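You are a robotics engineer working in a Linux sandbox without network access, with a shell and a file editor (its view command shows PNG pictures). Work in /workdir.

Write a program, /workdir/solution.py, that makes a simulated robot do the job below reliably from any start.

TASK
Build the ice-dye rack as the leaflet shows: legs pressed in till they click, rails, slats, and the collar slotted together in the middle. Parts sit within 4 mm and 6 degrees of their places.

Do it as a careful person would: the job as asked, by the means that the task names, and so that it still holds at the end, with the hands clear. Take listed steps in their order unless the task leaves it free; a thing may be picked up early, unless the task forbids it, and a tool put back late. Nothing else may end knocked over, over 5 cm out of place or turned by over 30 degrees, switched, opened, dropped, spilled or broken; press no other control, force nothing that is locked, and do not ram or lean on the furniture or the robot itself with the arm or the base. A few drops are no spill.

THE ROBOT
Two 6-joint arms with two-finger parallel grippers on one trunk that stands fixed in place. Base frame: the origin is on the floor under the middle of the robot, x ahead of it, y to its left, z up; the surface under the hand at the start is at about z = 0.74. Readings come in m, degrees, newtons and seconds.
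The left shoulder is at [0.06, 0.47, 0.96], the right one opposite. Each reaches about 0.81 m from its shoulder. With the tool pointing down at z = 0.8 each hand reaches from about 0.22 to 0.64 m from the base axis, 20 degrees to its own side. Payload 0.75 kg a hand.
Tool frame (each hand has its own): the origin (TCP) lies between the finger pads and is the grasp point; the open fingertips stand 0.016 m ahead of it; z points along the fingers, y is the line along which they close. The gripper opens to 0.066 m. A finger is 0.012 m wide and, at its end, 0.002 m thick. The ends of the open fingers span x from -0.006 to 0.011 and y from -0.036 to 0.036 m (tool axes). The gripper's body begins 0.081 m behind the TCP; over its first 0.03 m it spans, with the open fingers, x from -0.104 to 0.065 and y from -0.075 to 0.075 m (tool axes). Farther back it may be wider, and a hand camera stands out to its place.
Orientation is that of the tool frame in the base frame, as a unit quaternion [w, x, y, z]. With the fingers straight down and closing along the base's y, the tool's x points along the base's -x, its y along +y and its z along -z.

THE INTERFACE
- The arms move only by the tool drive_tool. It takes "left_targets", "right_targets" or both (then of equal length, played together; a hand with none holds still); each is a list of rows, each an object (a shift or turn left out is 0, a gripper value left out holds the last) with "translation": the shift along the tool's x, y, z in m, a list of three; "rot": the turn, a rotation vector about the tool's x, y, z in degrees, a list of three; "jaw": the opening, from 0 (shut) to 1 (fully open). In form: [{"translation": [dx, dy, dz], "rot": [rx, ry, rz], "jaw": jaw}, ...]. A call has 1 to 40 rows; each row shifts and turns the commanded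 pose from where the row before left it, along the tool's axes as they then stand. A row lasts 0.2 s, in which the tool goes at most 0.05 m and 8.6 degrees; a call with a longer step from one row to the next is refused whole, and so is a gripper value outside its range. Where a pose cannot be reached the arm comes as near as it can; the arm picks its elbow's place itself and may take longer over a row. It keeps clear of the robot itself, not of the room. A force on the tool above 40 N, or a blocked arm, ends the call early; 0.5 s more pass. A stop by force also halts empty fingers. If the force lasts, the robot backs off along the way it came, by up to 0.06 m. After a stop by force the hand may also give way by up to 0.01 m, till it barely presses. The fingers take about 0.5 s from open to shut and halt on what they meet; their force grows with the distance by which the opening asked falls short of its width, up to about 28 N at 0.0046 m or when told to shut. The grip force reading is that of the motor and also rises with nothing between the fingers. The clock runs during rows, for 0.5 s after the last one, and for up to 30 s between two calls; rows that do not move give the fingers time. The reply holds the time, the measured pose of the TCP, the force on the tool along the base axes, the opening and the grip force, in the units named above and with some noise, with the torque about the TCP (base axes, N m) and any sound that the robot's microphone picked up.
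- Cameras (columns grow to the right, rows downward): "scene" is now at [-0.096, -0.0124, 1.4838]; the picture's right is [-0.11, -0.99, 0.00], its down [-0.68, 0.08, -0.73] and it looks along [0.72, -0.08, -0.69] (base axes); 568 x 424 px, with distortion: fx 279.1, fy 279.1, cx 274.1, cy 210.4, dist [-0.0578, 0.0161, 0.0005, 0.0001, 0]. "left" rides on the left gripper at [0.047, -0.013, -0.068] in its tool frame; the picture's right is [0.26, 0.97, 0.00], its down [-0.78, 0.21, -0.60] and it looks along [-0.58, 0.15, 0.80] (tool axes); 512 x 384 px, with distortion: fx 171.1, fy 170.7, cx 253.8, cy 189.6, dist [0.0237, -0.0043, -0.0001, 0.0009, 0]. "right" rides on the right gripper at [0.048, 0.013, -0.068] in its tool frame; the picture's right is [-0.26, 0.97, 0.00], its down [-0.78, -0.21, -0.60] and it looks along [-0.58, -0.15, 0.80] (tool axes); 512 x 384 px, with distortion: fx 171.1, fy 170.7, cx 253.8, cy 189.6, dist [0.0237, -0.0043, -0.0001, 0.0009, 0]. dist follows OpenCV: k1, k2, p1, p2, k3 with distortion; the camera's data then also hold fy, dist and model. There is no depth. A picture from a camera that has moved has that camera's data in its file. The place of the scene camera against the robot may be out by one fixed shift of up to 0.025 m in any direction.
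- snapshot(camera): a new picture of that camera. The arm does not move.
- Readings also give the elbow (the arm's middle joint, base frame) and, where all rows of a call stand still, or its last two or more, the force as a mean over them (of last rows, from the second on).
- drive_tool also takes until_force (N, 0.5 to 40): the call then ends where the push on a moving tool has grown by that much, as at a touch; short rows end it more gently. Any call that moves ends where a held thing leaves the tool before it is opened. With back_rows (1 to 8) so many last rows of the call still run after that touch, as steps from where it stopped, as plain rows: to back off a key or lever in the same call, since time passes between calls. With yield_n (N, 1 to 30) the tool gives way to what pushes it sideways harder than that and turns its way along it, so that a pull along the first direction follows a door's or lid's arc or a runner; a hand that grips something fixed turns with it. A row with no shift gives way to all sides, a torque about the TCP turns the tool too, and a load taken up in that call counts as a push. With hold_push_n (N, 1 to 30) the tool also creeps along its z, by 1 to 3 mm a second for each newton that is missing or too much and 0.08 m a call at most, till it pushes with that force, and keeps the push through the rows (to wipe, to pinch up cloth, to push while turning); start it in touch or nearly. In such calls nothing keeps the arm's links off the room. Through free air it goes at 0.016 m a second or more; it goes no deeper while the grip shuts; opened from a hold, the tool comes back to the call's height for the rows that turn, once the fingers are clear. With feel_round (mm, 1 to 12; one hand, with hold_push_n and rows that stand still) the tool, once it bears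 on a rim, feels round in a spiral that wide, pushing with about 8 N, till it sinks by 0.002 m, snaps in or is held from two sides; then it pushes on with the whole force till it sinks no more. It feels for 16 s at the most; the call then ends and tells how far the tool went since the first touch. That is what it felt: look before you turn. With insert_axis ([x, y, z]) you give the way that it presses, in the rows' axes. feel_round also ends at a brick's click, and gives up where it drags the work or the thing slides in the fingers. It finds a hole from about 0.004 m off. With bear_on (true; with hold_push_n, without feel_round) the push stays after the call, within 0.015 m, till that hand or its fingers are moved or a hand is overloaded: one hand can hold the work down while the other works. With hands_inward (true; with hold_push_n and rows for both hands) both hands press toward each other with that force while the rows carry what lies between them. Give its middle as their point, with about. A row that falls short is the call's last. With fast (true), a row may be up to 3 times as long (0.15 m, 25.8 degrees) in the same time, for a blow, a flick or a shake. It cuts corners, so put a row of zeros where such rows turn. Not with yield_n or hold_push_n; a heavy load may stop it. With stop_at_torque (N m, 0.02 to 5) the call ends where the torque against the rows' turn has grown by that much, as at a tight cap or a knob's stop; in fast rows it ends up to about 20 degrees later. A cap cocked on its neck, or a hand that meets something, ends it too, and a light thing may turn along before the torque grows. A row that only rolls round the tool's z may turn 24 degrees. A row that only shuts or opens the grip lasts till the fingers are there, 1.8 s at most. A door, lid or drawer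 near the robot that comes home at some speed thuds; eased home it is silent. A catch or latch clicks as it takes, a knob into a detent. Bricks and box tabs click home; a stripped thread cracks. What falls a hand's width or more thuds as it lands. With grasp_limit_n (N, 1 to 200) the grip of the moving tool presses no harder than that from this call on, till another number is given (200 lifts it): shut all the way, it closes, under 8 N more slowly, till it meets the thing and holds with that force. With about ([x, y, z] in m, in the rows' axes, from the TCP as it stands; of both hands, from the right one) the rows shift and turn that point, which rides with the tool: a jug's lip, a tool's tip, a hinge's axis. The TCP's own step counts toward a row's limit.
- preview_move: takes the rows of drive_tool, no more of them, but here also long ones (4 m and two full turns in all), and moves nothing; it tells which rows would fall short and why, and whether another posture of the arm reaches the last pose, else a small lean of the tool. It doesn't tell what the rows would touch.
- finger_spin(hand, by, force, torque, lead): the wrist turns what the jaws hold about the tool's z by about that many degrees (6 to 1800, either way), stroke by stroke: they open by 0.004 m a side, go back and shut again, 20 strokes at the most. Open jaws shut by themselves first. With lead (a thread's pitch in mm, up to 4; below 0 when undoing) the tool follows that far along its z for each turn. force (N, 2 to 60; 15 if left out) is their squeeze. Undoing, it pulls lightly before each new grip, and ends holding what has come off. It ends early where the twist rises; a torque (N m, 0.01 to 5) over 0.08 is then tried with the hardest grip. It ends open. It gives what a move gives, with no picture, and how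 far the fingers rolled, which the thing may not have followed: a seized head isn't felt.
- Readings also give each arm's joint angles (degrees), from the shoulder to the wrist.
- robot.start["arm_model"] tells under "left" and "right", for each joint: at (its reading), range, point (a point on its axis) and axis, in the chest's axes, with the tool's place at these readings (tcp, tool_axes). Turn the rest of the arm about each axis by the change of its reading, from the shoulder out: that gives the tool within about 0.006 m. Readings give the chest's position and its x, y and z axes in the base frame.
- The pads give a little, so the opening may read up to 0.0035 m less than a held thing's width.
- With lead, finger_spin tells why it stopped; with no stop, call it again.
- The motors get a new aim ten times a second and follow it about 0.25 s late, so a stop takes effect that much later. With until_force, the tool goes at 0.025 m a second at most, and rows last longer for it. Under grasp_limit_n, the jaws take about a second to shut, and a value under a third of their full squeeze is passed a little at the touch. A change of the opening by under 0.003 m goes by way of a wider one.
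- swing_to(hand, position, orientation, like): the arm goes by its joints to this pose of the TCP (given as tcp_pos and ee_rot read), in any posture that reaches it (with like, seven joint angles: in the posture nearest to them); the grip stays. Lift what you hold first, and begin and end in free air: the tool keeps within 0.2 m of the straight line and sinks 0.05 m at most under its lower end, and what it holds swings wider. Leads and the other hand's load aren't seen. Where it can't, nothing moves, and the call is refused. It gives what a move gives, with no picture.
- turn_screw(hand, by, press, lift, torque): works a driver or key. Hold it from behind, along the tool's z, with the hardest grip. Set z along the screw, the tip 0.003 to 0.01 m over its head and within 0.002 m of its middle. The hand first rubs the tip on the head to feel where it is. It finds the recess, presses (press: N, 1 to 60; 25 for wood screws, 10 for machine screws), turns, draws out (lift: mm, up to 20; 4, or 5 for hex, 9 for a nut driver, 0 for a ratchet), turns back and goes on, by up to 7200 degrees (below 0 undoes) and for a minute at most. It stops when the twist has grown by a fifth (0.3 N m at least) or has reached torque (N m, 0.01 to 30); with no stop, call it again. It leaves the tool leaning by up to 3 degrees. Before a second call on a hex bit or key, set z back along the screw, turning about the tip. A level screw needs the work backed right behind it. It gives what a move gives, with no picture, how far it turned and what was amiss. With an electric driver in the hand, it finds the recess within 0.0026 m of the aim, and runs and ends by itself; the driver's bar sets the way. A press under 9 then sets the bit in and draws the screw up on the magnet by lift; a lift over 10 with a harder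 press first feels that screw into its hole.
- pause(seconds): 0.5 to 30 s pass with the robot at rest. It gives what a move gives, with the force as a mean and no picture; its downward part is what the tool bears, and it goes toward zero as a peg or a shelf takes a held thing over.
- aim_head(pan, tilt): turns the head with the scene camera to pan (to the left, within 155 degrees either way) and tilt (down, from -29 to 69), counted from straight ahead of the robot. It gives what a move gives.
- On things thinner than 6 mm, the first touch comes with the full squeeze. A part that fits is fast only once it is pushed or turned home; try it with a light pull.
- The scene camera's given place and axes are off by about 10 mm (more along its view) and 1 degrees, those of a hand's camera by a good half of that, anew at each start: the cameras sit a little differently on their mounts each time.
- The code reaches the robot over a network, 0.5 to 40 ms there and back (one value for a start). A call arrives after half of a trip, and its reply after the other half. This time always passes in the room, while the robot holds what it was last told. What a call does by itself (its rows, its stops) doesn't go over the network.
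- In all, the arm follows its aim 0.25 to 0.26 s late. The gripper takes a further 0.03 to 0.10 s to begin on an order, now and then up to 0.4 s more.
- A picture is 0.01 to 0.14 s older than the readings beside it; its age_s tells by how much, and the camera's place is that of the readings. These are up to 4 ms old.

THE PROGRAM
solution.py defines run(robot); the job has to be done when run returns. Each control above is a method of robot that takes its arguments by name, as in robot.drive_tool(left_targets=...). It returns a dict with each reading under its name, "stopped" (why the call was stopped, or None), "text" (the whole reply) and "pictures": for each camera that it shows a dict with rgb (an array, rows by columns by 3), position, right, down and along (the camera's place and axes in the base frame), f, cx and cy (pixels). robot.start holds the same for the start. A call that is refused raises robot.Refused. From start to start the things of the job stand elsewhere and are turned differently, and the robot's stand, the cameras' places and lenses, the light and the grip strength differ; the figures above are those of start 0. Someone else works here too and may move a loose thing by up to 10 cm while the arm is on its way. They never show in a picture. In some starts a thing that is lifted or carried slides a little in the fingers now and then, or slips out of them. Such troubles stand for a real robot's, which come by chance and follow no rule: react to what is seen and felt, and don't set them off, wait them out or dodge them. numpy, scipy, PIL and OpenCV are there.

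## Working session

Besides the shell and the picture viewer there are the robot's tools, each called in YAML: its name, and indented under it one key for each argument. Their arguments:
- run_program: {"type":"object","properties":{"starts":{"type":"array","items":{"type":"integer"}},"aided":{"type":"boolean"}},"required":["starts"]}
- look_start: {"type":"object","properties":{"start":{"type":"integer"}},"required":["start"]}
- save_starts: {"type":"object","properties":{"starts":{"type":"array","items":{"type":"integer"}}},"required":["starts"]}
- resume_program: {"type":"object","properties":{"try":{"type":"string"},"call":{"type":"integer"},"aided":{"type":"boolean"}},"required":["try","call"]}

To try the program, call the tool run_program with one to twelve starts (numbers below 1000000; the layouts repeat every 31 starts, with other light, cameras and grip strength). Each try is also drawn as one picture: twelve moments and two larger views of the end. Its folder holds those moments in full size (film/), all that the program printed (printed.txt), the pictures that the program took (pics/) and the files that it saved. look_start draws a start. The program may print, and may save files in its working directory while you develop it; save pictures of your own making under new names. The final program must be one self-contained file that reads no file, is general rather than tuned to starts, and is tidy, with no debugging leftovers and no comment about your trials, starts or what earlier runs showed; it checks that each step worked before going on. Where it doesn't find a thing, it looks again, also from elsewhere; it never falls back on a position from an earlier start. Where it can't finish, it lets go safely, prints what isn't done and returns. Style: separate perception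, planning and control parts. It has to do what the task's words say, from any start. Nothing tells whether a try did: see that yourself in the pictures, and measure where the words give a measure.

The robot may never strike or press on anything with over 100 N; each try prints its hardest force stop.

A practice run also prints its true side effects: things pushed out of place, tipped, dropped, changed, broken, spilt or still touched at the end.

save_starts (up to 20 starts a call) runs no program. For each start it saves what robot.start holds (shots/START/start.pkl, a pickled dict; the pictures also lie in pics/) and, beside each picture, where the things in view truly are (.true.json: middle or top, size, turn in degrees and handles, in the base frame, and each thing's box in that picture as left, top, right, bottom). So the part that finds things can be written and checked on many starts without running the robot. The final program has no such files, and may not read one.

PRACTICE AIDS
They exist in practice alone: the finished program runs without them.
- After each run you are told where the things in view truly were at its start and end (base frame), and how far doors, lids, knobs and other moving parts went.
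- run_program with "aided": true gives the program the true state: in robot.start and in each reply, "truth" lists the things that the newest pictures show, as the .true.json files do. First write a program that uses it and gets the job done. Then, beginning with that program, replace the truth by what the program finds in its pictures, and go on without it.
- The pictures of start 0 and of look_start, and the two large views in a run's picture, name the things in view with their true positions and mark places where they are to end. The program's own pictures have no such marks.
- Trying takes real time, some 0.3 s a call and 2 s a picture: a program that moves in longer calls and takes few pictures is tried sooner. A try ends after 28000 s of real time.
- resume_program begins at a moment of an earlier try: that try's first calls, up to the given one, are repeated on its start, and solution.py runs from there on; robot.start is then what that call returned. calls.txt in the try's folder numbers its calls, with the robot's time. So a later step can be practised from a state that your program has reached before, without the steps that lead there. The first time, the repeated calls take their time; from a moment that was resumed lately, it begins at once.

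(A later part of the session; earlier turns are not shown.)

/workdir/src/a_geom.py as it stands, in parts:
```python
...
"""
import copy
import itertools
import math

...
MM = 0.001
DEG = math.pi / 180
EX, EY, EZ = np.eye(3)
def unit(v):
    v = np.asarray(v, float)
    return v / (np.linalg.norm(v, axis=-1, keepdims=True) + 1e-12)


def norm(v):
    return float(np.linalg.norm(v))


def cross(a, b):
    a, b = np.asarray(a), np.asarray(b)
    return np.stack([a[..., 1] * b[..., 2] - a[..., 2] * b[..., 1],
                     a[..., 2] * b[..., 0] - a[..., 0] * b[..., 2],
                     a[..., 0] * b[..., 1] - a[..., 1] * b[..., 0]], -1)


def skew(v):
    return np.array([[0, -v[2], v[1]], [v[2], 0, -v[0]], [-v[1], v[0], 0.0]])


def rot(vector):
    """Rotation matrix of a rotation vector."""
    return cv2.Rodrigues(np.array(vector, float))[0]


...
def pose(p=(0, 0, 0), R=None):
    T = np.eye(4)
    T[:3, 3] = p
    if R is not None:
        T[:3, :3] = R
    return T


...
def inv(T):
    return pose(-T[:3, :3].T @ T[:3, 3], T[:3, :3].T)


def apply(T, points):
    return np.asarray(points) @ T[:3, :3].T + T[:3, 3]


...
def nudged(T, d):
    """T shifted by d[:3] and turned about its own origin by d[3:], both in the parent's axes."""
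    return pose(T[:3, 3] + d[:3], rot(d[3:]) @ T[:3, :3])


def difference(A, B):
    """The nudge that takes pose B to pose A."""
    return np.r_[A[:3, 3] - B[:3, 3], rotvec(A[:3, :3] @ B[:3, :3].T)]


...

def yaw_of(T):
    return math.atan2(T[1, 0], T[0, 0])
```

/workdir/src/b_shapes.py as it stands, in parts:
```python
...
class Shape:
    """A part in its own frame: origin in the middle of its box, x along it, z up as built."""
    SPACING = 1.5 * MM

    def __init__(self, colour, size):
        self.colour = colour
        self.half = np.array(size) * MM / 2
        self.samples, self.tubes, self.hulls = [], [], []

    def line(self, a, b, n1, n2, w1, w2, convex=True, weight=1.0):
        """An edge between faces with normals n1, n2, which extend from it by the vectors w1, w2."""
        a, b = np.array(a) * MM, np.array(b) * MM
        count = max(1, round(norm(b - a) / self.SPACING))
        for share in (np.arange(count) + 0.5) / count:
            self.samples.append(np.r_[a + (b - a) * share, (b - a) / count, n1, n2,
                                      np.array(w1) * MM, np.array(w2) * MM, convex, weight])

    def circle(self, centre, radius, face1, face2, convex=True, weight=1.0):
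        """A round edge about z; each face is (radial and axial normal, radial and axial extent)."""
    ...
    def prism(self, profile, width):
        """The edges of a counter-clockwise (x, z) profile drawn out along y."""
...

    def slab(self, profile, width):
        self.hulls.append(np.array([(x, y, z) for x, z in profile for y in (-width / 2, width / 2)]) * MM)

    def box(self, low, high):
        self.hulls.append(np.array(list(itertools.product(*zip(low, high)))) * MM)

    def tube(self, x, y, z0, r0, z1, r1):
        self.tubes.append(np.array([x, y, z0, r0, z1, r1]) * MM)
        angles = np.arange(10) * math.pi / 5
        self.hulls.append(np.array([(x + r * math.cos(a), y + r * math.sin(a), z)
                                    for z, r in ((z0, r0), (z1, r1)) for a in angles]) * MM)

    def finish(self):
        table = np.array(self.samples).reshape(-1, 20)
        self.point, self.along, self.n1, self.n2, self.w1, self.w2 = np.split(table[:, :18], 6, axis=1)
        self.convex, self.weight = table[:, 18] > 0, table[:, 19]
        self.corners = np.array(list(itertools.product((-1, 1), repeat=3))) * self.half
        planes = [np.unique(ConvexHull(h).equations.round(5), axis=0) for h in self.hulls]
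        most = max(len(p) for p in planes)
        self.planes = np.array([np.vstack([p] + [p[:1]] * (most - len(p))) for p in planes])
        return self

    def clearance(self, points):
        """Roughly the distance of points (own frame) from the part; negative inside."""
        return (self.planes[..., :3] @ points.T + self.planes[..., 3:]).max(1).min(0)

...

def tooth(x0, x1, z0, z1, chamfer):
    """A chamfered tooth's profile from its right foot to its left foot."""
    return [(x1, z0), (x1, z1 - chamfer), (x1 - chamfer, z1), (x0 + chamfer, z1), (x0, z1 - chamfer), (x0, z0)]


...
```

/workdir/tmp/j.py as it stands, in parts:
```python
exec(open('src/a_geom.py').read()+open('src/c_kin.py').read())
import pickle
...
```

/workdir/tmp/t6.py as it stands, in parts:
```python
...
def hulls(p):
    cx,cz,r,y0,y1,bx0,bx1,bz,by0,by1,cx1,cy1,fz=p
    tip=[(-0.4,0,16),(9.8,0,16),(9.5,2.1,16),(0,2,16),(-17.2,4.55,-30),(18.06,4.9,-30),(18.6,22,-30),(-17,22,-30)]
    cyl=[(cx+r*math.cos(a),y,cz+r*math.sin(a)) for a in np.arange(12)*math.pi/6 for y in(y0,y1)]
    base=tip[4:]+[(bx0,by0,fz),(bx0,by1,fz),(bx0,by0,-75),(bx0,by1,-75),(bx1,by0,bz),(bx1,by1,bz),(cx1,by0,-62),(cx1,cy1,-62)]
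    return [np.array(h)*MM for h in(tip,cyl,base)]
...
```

```bash
cd /workdir
timeout 300 python3 tmp/em2.py | grep -v cam
```

```text
006_start3 left
   tcp  [0.78 1.25 0.56] [0.08 0.14 0.13]
   tcp g [0.69 1.16 0.38] [0.12 0.11 0.09]
   tcp gL [0.73 0.98 0.29] [0.1  0.11 0.07] [-1.96 -0.35  1.62  4.07 -1.35  1.66] [ 2.11 -4.19 -7.6 ] [-0.43  0.31  0.21] [-0.    0.07 -0.52  0.63 -0.34  0.28] [-2.29 -1.39 -1.9 ]
   tcp gLx [0.42 0.28 0.29] [0.06 0.08 0.06] [-6.22 -2.01 -3.17] [ 0.16  0.36 -0.15]
006_start3 right
   tcp  [0.38 0.45 0.39] [0.08 0.09 0.05]
   tcp g [0.32 0.45 0.25] [0.08 0.08 0.05]
   tcp gL [0.32 0.43 0.24] [0.08 0.08 0.05] [-0.33  0.59 -0.77  0.48  0.72 -0.52] [-3.39  2.91 -5.22] [-0.42  0.49 -0.09] [-0.   -0.04  0.15 -0.23 -0.07 -0.1 ] [ 0.07  0.5  -1.3 ]
   tcp gLx [0.28 0.24 0.21] [0.07 0.07 0.05] [ 2.42 -1.25  0.32] [ 0.1  -0.17 -0.01]
006_start4 left
   tcp  [0.6  1.06 0.49] [0.25 0.12 0.07]
   tcp g [0.53 1.1  0.44] [0.24 0.12 0.07]
   tcp gL [0.48 1.11 0.43] [0.24 0.12 0.07] [ 0.05 -0.11 -0.3  -0.22 -1.15  2.97] [-4.38  3.62 -2.02] [-0.37  0.44  0.31] [-0.   -0.03  0.29 -0.1  -0.08  0.3 ] [-0.2  -0.6  -0.51]
   tcp gLx [0.4  0.86 0.4 ] [0.22 0.1  0.07] [-3.67  2.01  3.95] [-0.29 -0.63  0.01]
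006_start4 right
   tcp  [0.42 0.37 0.4 ] [0.08 0.09 0.05]
   tcp g [0.42 0.38 0.4 ] [0.08 0.08 0.05]
   tcp gL [0.37 0.39 0.4 ] [0.08 0.08 0.05] [ 1.22 -0.09 -0.28 -3.01 -0.15 -1.25] [-7.2   1.62  4.45] [-0.36 -0.22 -0.17] [-0.    0.01  0.08  0.02 -0.24 -0.2 ] [0.21 0.77 1.11]
   tcp gLx [0.29 0.31 0.35] [0.08 0.07 0.04] [-1.05  1.7  -1.52] [-0.02 -0.14  0.1 ]
006_start9 left
   tcp  [0.58 1.08 0.64] [0.12 0.17 0.1 ]
   tcp g [0.57 1.01 0.38] [0.17 0.13 0.08]
   tcp gL [0.65 0.95 0.31] [0.15 0.14 0.07] [-2.07 -0.79  1.5   4.11 -1.97  1.18] [-1.04 -0.74 -0.17] [ 0.39 -0.51  0.14] [-0.    0.07 -0.29  0.57 -0.07  0.06] [-1.12 -1.67 -0.04]
   tcp gLx [0.41 0.27 0.27] [0.09 0.1  0.06] [-8.17 -1.75  0.14] [ 0.21  0.26 -0.13]
006_start9 right
   tcp  [0.53 1.25 0.93] [0.1  0.12 0.14]
   tcp g [0.5  1.29 0.58] [0.13 0.09 0.08]
   tcp gL [0.57 1.1  0.47] [0.11 0.09 0.08] [ 1.3  -0.3   0.64 -2.18 -1.53  0.73] [-6.64  5.56  1.98] [ 0.25 -0.16  0.03] [ 0.    0.06 -0.19  0.38  0.54 -0.01] [-2.02 -1.42  0.5 ]
   tcp gLx [0.21 0.26 0.27] [0.05 0.05 0.06] [-6.17  0.71 -0.42] [-0.16  0.06  0.08]
```

```bash
cd /workdir && python3 - <<'EOF'
s=open('src/b_shapes.py').read()
head=s[:s.index('def tooth(')]
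head=head.replace('''        planes = [np.unique(ConvexHull(h).equations.round(5), axis=0) for h in self.hulls]
        most = max(len(p) for p in planes)
        self.planes = np.array([np.vstack([p] + [p[:1]] * (most - len(p))) for p in planes])
        return self
''','''        planes, wire = [], []
        for vertices in self.hulls:
            hull = ConvexHull(vertices)
            planes.append(np.unique(hull.equations.round(5), axis=0))
            for i, j in itertools.combinations(hull.vertices, 2):
                a, b = vertices[i], vertices[j]
                on_both = (np.abs(planes[-1] @ np.c_[[a, b], [1, 1]].T) < 2e-5).all(1)
                if on_both.sum() >= 2:
                    wire.append(np.linspace(a, b, 2 + int(norm(b - a) / self.grain)))
        most = max(len(p) for p in planes)
        self.planes = np.array([np.vstack([p] + [p[:1]] * (most - len(p))) for p in planes])
        wire = np.vstack(wire)
        self.wire = wire[np.unique(np.round(wire / (0.4 * self.grain)), axis=0, return_index=True)[1]]
        self.low, self.high = wire.min(0), wire.max(0)
        self.radius = float(np.linalg.norm(wire, axis=1).max())
        return self
''')
head=head.replace('''    SPACING = 1.5 * MM

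    def __init__(self, colour, size):
        self.colour = colour
''','''    SPACING = 1.5 * MM

    def __init__(self, colour, size, grain=4.0):
        self.colour, self.grain = colour, grain * MM
''')
head=head.replace("        self.corners = np.array(list(itertools.product((-1, 1), repeat=3))) * self.half\n","")
head=head.replace("        self.radius = float","        self.corners = np.array(list(itertools.product(*zip(self.low, self.high))))\n        self.radius = float")
head=head.replace('''    def slab(self, profile, width):
        self.hulls.append(np.array([(x, y, z) for x, z in profile for y in (-width / 2, width / 2)]) * MM)

    def box(self, low, high):
        self.hulls.append(np.array(list(itertools.product(*zip(low, high)))) * MM)
''','''    def solid(self, vertices):
        self.hulls.append(np.array(list(vertices), float) * MM)

    def slab(self, profile, width):
        self.solid((x, y, z) for x, z in profile for y in (-width / 2, width / 2))

    def box(self, low, high):
        self.solid(itertools.product(*zip(low, high)))
''')
head=head.replace('''        angles = np.arange(10) * math.pi / 5
        self.hulls.append(np.array([(x + r * math.cos(a), y + r * math.sin(a), z)
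                                    for z, r in ((z0, r0), (z1, r1)) for a in angles]) * MM)
''','''        self.solid((x + r * math.cos(a), y + r * math.sin(a), z)
                   for z, r in ((z0, r0), (z1, r1)) for a in np.arange(10) * math.pi / 5)
''')
body='''def distance(a, A, b, B, beyond=0.02):
    """Roughly the gap between shapes a and b at poses A and B, up to beyond; negative if they overlap."""
    gap = beyond
    if norm(A[:3, 3] - B[:3, 3]) < a.radius + b.radius + beyond:
        for one, other, T in ((a, b, inv(B) @ A), (b, a, inv(A) @ B)):
            points = apply(T, one.wire)
            points = points[((points > other.low - beyond) & (points < other.high + beyond)).all(1)]
            if len(points):
                gap = min(gap, float(other.clearance(points).min()))
    return gap


def tooth(x0, x1, z0, z1, chamfer=2.1):
    """A chamfered tooth's profile from its right foot to its left foot."""
    return [(x1, z0), (x1, z1 - chamfer), (x1 - chamfer, z1), (x0 + chamfer, z1), (x0, z1 - chamfer), (x0, z0)]


def make_rail():
    shape = Shape('green', (236, 18, 22))
    floor, pitch, notch = 3.0, 36.0, 6.4
    spans = [(2 * pitch + notch, 2 * pitch + notch + 13.8)] + [(k * pitch + notch, (k + 1) * pitch - notch) for k in (1, 0)]
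    spans += [(-b, -a) for a, b in reversed(spans)]
    teeth = [tooth(a, b, floor, 11) for a, b in spans]
    shape.prism([(-118, -11), (118, -11), (118, floor)] + sum(teeth, []) + [(-118, floor)], 18)
    shape.box((-118, -9, -11), (118, 9, floor))
    for profile in teeth:
        shape.slab([(x, z - 2 * (z == floor)) for x, z in profile], 18)
    for x in (-105, 105):
        shape.circle((x, 0, floor), 4.7, (0, 1, 4, 0), (-1, 0, 0, -14))
        shape.circle((x, 0, -11), 4.7, (0, -1, 4, 0), (-1, 0, 0, 14))
    return shape.finish()


def make_wall(colour, length, slot_at, up):
    """A collar wall whose two slots open upward (up = 1) or downward (up = -1)."""
    shape = Shape(colour, (length, 10, 40))
    end, floor, slot = length / 2, -0.3, 5.65
    spans = [(slot_at + slot, end), (slot - slot_at, slot_at - slot), (-end, -slot_at - slot)]
    teeth = [tooth(a, b, floor, 20) for a, b in spans]
    shape.prism([(x * up, z * up) for x, z in [(-end, -20), (end, -20)] + sum(teeth, [])[1:-1]], 10)
    shape.slab([(x, z * up) for x in (-end, end) for z in (-20, floor)], 10)
    for profile in teeth:
        shape.slab([(x, (z - 2 * (z == floor)) * up) for x, z in profile], 10)
    return shape.finish()


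def make_slat():
    shape = Shape('white', (180, 12, 12))
    shape.prism([(-90, -5.8), (90, -5.8), (90, 5.8), (-90, 5.8)], 11.6)
    shape.box((-90, -6, -6), (90, 6, 6))
    return shape.finish()


def make_leg():
    shape = Shape('dark', (18, 18, 65))
    low, shoulder, top = -32.5, 20.2, 32.5
    radius, foot, bevel, peg, tip, taper = 9.0, 7.0, 2.1, 3.9, 3.0, 1.8
    shape.tube(0, 0, low, foot, low + bevel, radius)
    shape.tube(0, 0, low + bevel, radius, shoulder, radius)
    shape.tube(0, 0, shoulder, peg, top - taper, peg)
    shape.tube(0, 0, top - taper, peg, top, tip)
    foot_cone, tip_cone = (bevel, foot - radius), (taper, peg - tip)
    shape.circle((0, 0, low), foot, (0, -1, -foot, 0), foot_cone + (radius - foot, bevel))
    shape.circle((0, 0, low + bevel), radius, (1, 0, 0, 40), foot_cone + (foot - radius, -bevel))
    shape.circle((0, 0, shoulder), radius, (0, 1, peg - radius, 0), (1, 0, 0, -40))
    shape.circle((0, 0, top - taper), peg, (1, 0, 0, -10), tip_cone + (tip - peg, taper))
    shape.circle((0, 0, top), tip, (0, 1, -2 * tip, 0), tip_cone + (peg - tip, -taper))
    return shape.finish()


def make_pan():
    shape = Shape('plain', (270, 200, 24), grain=5.0)
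    top, floor, rim, wall, corner, outer, inner = 10.4, -9.0, 12.0, 2.4, 16.0, 13.4, 9.3
    for x, y in itertools.product((-105, 105), (-68, 68)):
        shape.tube(x, y, floor, outer, top, outer)
        shape.circle((x, y, top), outer, (0, 1, inner - outer, 0), (1, 0, 0, floor - top))
        shape.circle((x, y, top), inner, (0, 1, outer - inner, 0), (-1, 0, 0, floor - top))
    for out, reach, run, span in rectangle_sides(134.7, 99.8):
        a, b = out * reach - run * (span - corner), out * reach + run * (span - corner)
        drop = EZ * (-12 - rim)
        shape.line(a + EZ * rim, b + EZ * rim, EZ, out, -out * wall, drop, weight=0.3)
        shape.line(a + EZ * rim - out * wall, b + EZ * rim - out * wall, EZ, -out, out * wall, drop, weight=0.3)
        shape.line(a - EZ * 12, b - EZ * 12, -EZ, out, -out * 20, -drop, weight=0.1)
        shape.box(a - run * corner * 0.7 - EZ * 12, b + run * corner * 0.7 - out * wall + EZ * rim)
    shape.box((-131, -96, -12), (131, 96, floor))
    return shape.finish()


def rectangle_sides(hx, hy):
    return (EX, hx, EY, hy), (-EX, hx, EY, hy), (EY, hy, EX, hx), (-EY, hy, EX, hx)


def make_board():
    """The fixed work board with its leg rings, its slat rests and the leaflet behind it; z = 0 is its top."""
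    shape = Shape('grey', (340, 820, 18), grain=8.0)
    for out, reach, run, span in rectangle_sides(170, 410):
        shape.line(out * reach - run * span, out * reach + run * span, EZ, out, -out * 50, -EZ * 9, weight=0.2)
    shape.box((-170, -410, -9), (170, 410, 0))
    for x, y in itertools.product((30, 105), (-185, -245)):
        shape.box((x - 12, y - 12, 0), (x + 12, y + 12, 6))
    for x in (2, 117):
        shape.box((x - 3, 165, 0), (x + 3, 385, 6))
    shape.slab([(190, -9), (330, -9), (330, 270), (315, 270)], 426)
    return shape.finish()


FINGER = np.array([[(-0.4, 0, 16), (9.8, 0, 16), (9.5, 2.1, 16), (0, 2.1, 16)],
                   [(-17.2, 4.6, -30), (18.1, 4.9, -30), (18.6, 22.1, -30), (-17, 22.1, -30)]])


@functools.lru_cache(maxsize=None)
def make_fingers(gap):
    """The two fingers in the tool's frame at an opening in mm, as the hand's own camera sees them."""
    shape = Shape('dark', (40, 60, 100))
    for side in (1, -1):
        def placed(points):
            return (np.array(points, float) + EY * gap / 2) * (1, side, 1)

        tip, root = placed(FINGER)
        normals = [unit(cross(root[i] - tip[i], root[(i + 1) % 4] - tip[i])) for i in range(4)]
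        normals = [n * np.sign(n @ (root[i] - root.mean(0))) for i, n in enumerate(normals)]
        for i in range(4):
            shape.line(tip[i], root[i], normals[i - 1], normals[i], EZ * 0, EZ * 0, weight=1.0 * (i < 3))
            shape.line(tip[i], tip[(i + 1) % 4], EZ, normals[i], EZ * 0, EZ * 0)
        shape.solid(np.vstack([tip, root]))
        shape.solid(np.vstack([root, placed([(x, y, z) for x, z in ((-23, -51), (-23, -75), (13, -62)) for y in (6, 40)])]))
        shape.solid(placed([(23 + 8 * math.cos(a), y, 8 * math.sin(a) - 51.5)
                            for a in np.arange(10) * math.pi / 5 for y in (7.8, 23.6)]))
    return shape.finish()


@functools.lru_cache(maxsize=None)
def make_gripper(gap):
    """The whole hand in the tool's frame at an opening in mm, for keeping it clear of things."""
    shape = Shape('dark', (170, 150, 250), grain=6.0)
    for side in (1, -1):
        knuckle = [(x, y, z) for x in (-25, 27) for y in (5, 31) for z in (-40, -82)]
        shape.solid((FINGER.reshape(-1, 3) + EY * gap / 2) * (1, side, 1))
        shape.solid((np.vstack([FINGER[1], knuckle]) + EY * gap / 2) * (1, side, 1))
    shape.box((-36, -75, -135), (36, 75, -81))
    shape.slab([(-30, -81), (-65, -81), (-106, -105), (-106, -150), (-30, -150)], 84)
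    shape.box((30, -28, -110), (66, 28, -62))
    shape.box((-38, -42, -240), (38, 42, -135))
    return shape.finish()


SHAPES = {'board': make_board(), 'pan': make_pan(), 'leg': make_leg(), 'rail': make_rail(), 'slat': make_slat(),
          'long wall': make_wall('blue', 180, 66, 1), 'short wall': make_wall('orange', 136, 46, -1)}
COUNTS = {'board': 1, 'pan': 1, 'rail': 2, 'long wall': 2, 'short wall': 2, 'slat': 5, 'leg': 4}
TABLE, BOARD_TOP = 0.740, 0.749
'''
open('src/b_shapes.py','w').write(head+body)
s=open('src/a_geom.py').read()
s=s.replace("import copy\n","import copy\nimport functools\n")
s=s.replace('''def yaw_of(T):''','''def lever(offset):
    """Turns a nudge about one point into the same motion about a point that lies offset from it."""
    M = np.eye(6)
    M[:3, 3:] = -skew(offset)
    return M


def both(R):
    """Rotates the shift and the turn of a nudge."""
    return np.kron(np.eye(2), R)


def spread(shift, turn, R=None):
    """A nudge's covariance from standard deviations in mm and degrees along the axes R."""
    C = np.diag(np.r_[np.ones(3) * shift * MM, np.ones(3) * turn * DEG] ** 2)
    return C if R is None else both(R) @ C @ both(R).T


def yaw_of(T):''')
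open('src/a_geom.py','w').write(s)
EOF
cat > src/c_kin.py <<'EOF'


# ======================================================================================
# Arm kinematics
# ======================================================================================
HANDS = ('left', 'right')
OTHER = {'left': 'right', 'right': 'left'}
TOOL_DOWN = np.diag([-1.0, 1.0, -1.0])


class Arm:
    """One arm: waist, shoulder, elbow, forearm roll, wrist pitch, wrist roll.

    The true tool pose differs from the one read by an error vector: joint offsets, sag of the three
    pitch joints per N m, link lengths, a nudge of the base, a local remainder, and the camera's mount.
    """
    UPPER_LEAN = 11.23 * DEG
    PITCHES = [1, 2, 4]
    OFFSETS, SAG, LINKS, BASE, SLACK, MOUNT = (slice(a, b) for a, b in ((0, 6), (6, 9), (9, 12), (12, 18), (18, 24), (24, 30)))
    DOUBT = np.r_[np.full(6, 2.0 * DEG), np.array([0.1, 0.3, 0.4]) * DEG, np.full(3, 1.5 * MM),
                  np.full(3, 4.5 * MM), np.full(3, 0.3 * DEG), np.full(3, 0.45 * MM), np.full(3, 0.12 * DEG),
                  np.array([4.5, 4.5, 6.0]) * MM, np.full(3, 0.4 * DEG)]

    def __init__(self, start, hand):
        model = start['arm_model'][hand]
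        points = np.array(model['point'])
        self.shoulder = np.array(start['chest position']) + points[1] @ np.array(start['chest axes'])
        self.links = np.linalg.norm(np.diff([points[1], points[3], points[5], model['tcp']], axis=0), axis=1)
        self.limits = np.array(model['range'])[[0, 1, 3, 4, 5, 6]] * DEG
        self.mount = inv(read_pose(start, hand)) @ camera_pose(start['pictures'][hand])

    def chain(self, q, longer=0.0):
        """The tool pose, and each joint's axis and a point on it."""
        upper, fore, hand = self.links + longer
        R1 = rot(EZ * q[0])
        side = R1[:, 1]
        elbow = self.shoulder + upper * (rot(side * (q[1] + self.UPPER_LEAN)) @ EZ)
        R3 = rot(side * (q[1] + q[2])) @ R1
        wrist = elbow + fore * R3[:, 2]
        R4 = R3 @ rot(EZ * q[3])
        R5 = R4 @ rot(EY * q[4])
        tool = pose(wrist + hand * R5[:, 2], R5 @ rot(EZ * q[5]))
        axes = np.array([EZ, side, side, R3[:, 2], R4[:, 1], R5[:, 2]])
        return tool, axes, np.array([self.shoulder, self.shoulder, elbow, wrist, wrist, wrist])

    def forward(self, q):
        return self.chain(q)[0]

    def stretch(self, T):
        """Distance from the shoulder to the wrist; works on stacks of poses too."""
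        return np.linalg.norm(T[..., :3, 3] - self.links[2] * T[..., :3, 2] - self.shoulder, axis=-1)

    def inverse(self, T, longer=0.0):
        """Joint angles with the elbow up and the wrist bent one way, for a pose or a stack of poses."""
        upper, fore, hand = self.links + longer
        w = T[..., :3, 3] - hand * T[..., :3, 2] - self.shoulder
        waist = np.arctan2(w[..., 1], w[..., 0])
        bend = np.arccos((((w * w).sum(-1) - upper ** 2 - fore ** 2) / (2 * upper * fore)).clip(-1, 0.995))
        lean = (np.arctan2(np.hypot(w[..., 0], w[..., 1]), w[..., 2])
                - np.arctan2(fore * np.sin(bend), upper + fore * np.cos(bend)))
        c, s, cp, sp = np.cos(waist), np.sin(waist), np.cos(lean + bend), np.sin(lean + bend)
        rows = np.stack([np.stack(row, -1) for row in ((c * cp, s * cp, -sp), (-s, c, 0 * c), (c * sp, s * sp, cp))], -2)
        M = rows @ T[..., :3, :3]
        return np.stack([waist, lean - self.UPPER_LEAN, bend + self.UPPER_LEAN, np.arctan2(M[..., 1, 2], M[..., 0, 2]),
                         np.arccos(M[..., 2, 2].clip(-1, 1)), np.arctan2(M[..., 2, 1], -M[..., 2, 0])], -1)

    def load(self, q):
        """Roughly the torques that the arm's weight puts on the three pitch joints."""
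        tool, axes, points = self.chain(q)
        masses = ((0.8, (points[1] + points[2]) / 2, 1), (0.7, (points[2] + points[3]) / 2, 2),
                  (0.9, points[3] + 0.09 * tool[:3, 2], 4))
        return np.array([sum(-9.8 * mass * cross(axes[j], centre - points[j])[2] for mass, centre, last in masses if last >= j)
                         for j in self.PITCHES])

    def true_pose(self, q, error):
        """Where the tool is when the joints read q, and how that depends on the error vector."""
        load = self.load(q)
        angles = q + error[self.OFFSETS]
        angles[self.PITCHES] += error[self.SAG] * load
        tool, axes, points = self.chain(angles, error[self.LINKS])
        J = np.zeros((6, len(error)))
        J[:, self.OFFSETS] = np.vstack([cross(axes, tool[:3, 3] - points).T, axes.T])
        J[:, self.SAG] = J[:, self.PITCHES] * load
        J[:3, self.LINKS] = np.array([unit(points[2] - points[1]), axes[3], axes[5]]).T
        J[:, self.BASE] = lever(tool[:3, 3] - self.shoulder)
        J[:, self.SLACK] = np.eye(6)
        return nudged(self._base(error) @ tool, error[self.SLACK]), J

    def reading_for(self, T, error):
        """The joint readings at which the tool is truly at T."""
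        q = self.inverse(inv(self._base(error)) @ nudged(T, -error[self.SLACK]), error[self.LINKS]) - error[self.OFFSETS]
        q[self.PITCHES] -= error[self.SAG] * self.load(q)
        return q

    def _base(self, error):
        return nudged(pose(self.shoulder), error[self.BASE]) @ pose(-self.shoulder)


def read_pose(reading, hand):
    w, x, y, z = reading[hand + '_ee_rot']
    return pose(reading[hand + '_tcp_pos'], Rotation.from_quat([x, y, z, w]).as_matrix())


def camera_pose(data):
    return pose(data['position'], Rotation.from_matrix(np.array([data['right'], data['down'], data['along']]).T).as_matrix())
EOF
cat > tmp/t10.py <<'EOF'
import os; os.environ['OMP_NUM_THREADS']=os.environ['OPENBLAS_NUM_THREADS']='1'
import time,pickle; t=time.time()
for f in ('a_geom','b_shapes','c_kin'): exec(open(f'/workdir/src/{f}.py').read())
print(time.time()-t); t=time.time(); g=make_gripper(30); f=make_fingers(30); print(time.time()-t)
for k,s in list(SHAPES.items())+[('g',g),('f',f)]: print(k,len(s.wire),s.planes.shape,len(s.point))
t=time.time()
for i in range(100): d=distance(g,pose((0,0,0.02),TOOL_DOWN),SHAPES['rail'],np.eye(4))
print(d,(time.time()-t)/100)
st=pickle.load(open('shots/3/start.pkl','rb')); A=Arm(st,'left'); T=read_pose(st,'left'); q=A.inverse(T); e=np.random.randn(30)*A.DOUBT
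T2,J=A.true_pose(q,e); print(A.reading_for(T2,e)-q, np.abs(difference(A.forward(q),T)).max())
t=time.time()
for i in range(100): A.true_pose(q,e)
print((time.time()-t)/100)
print(np.abs(J[:,:24]-np.array([difference(A.true_pose(q,e+1e-6*np.eye(30)[i])[0],T2)/1e-6 for i in range(24)]).T).max())
EOF
timeout 100 python3 tmp/t10.py
```

```text
0.5649423599243164
0.024196624755859375
board 1332 (8, 6, 4) 1548
pan 1392 (9, 12, 4) 2188
leg 230 (4, 12, 4) 202
rail 604 (7, 8, 4) 1380
slat 212 (1, 6, 4) 544
long wall 490 (4, 8, 4) 810
short wall 406 (4, 8, 4) 694
g 1024 (8, 14, 4) 0
f 662 (6, 13, 4) 296
0.005674139999999999 0.00035952091217041017
[ 0.00000000e+00 -4.92529747e-06  7.36992818e-06 -1.12757026e-17
  1.15640203e-04 -2.22044605e-16] 9.415821407484467e-17
0.00022882461547851562
0.02694623747108175
```

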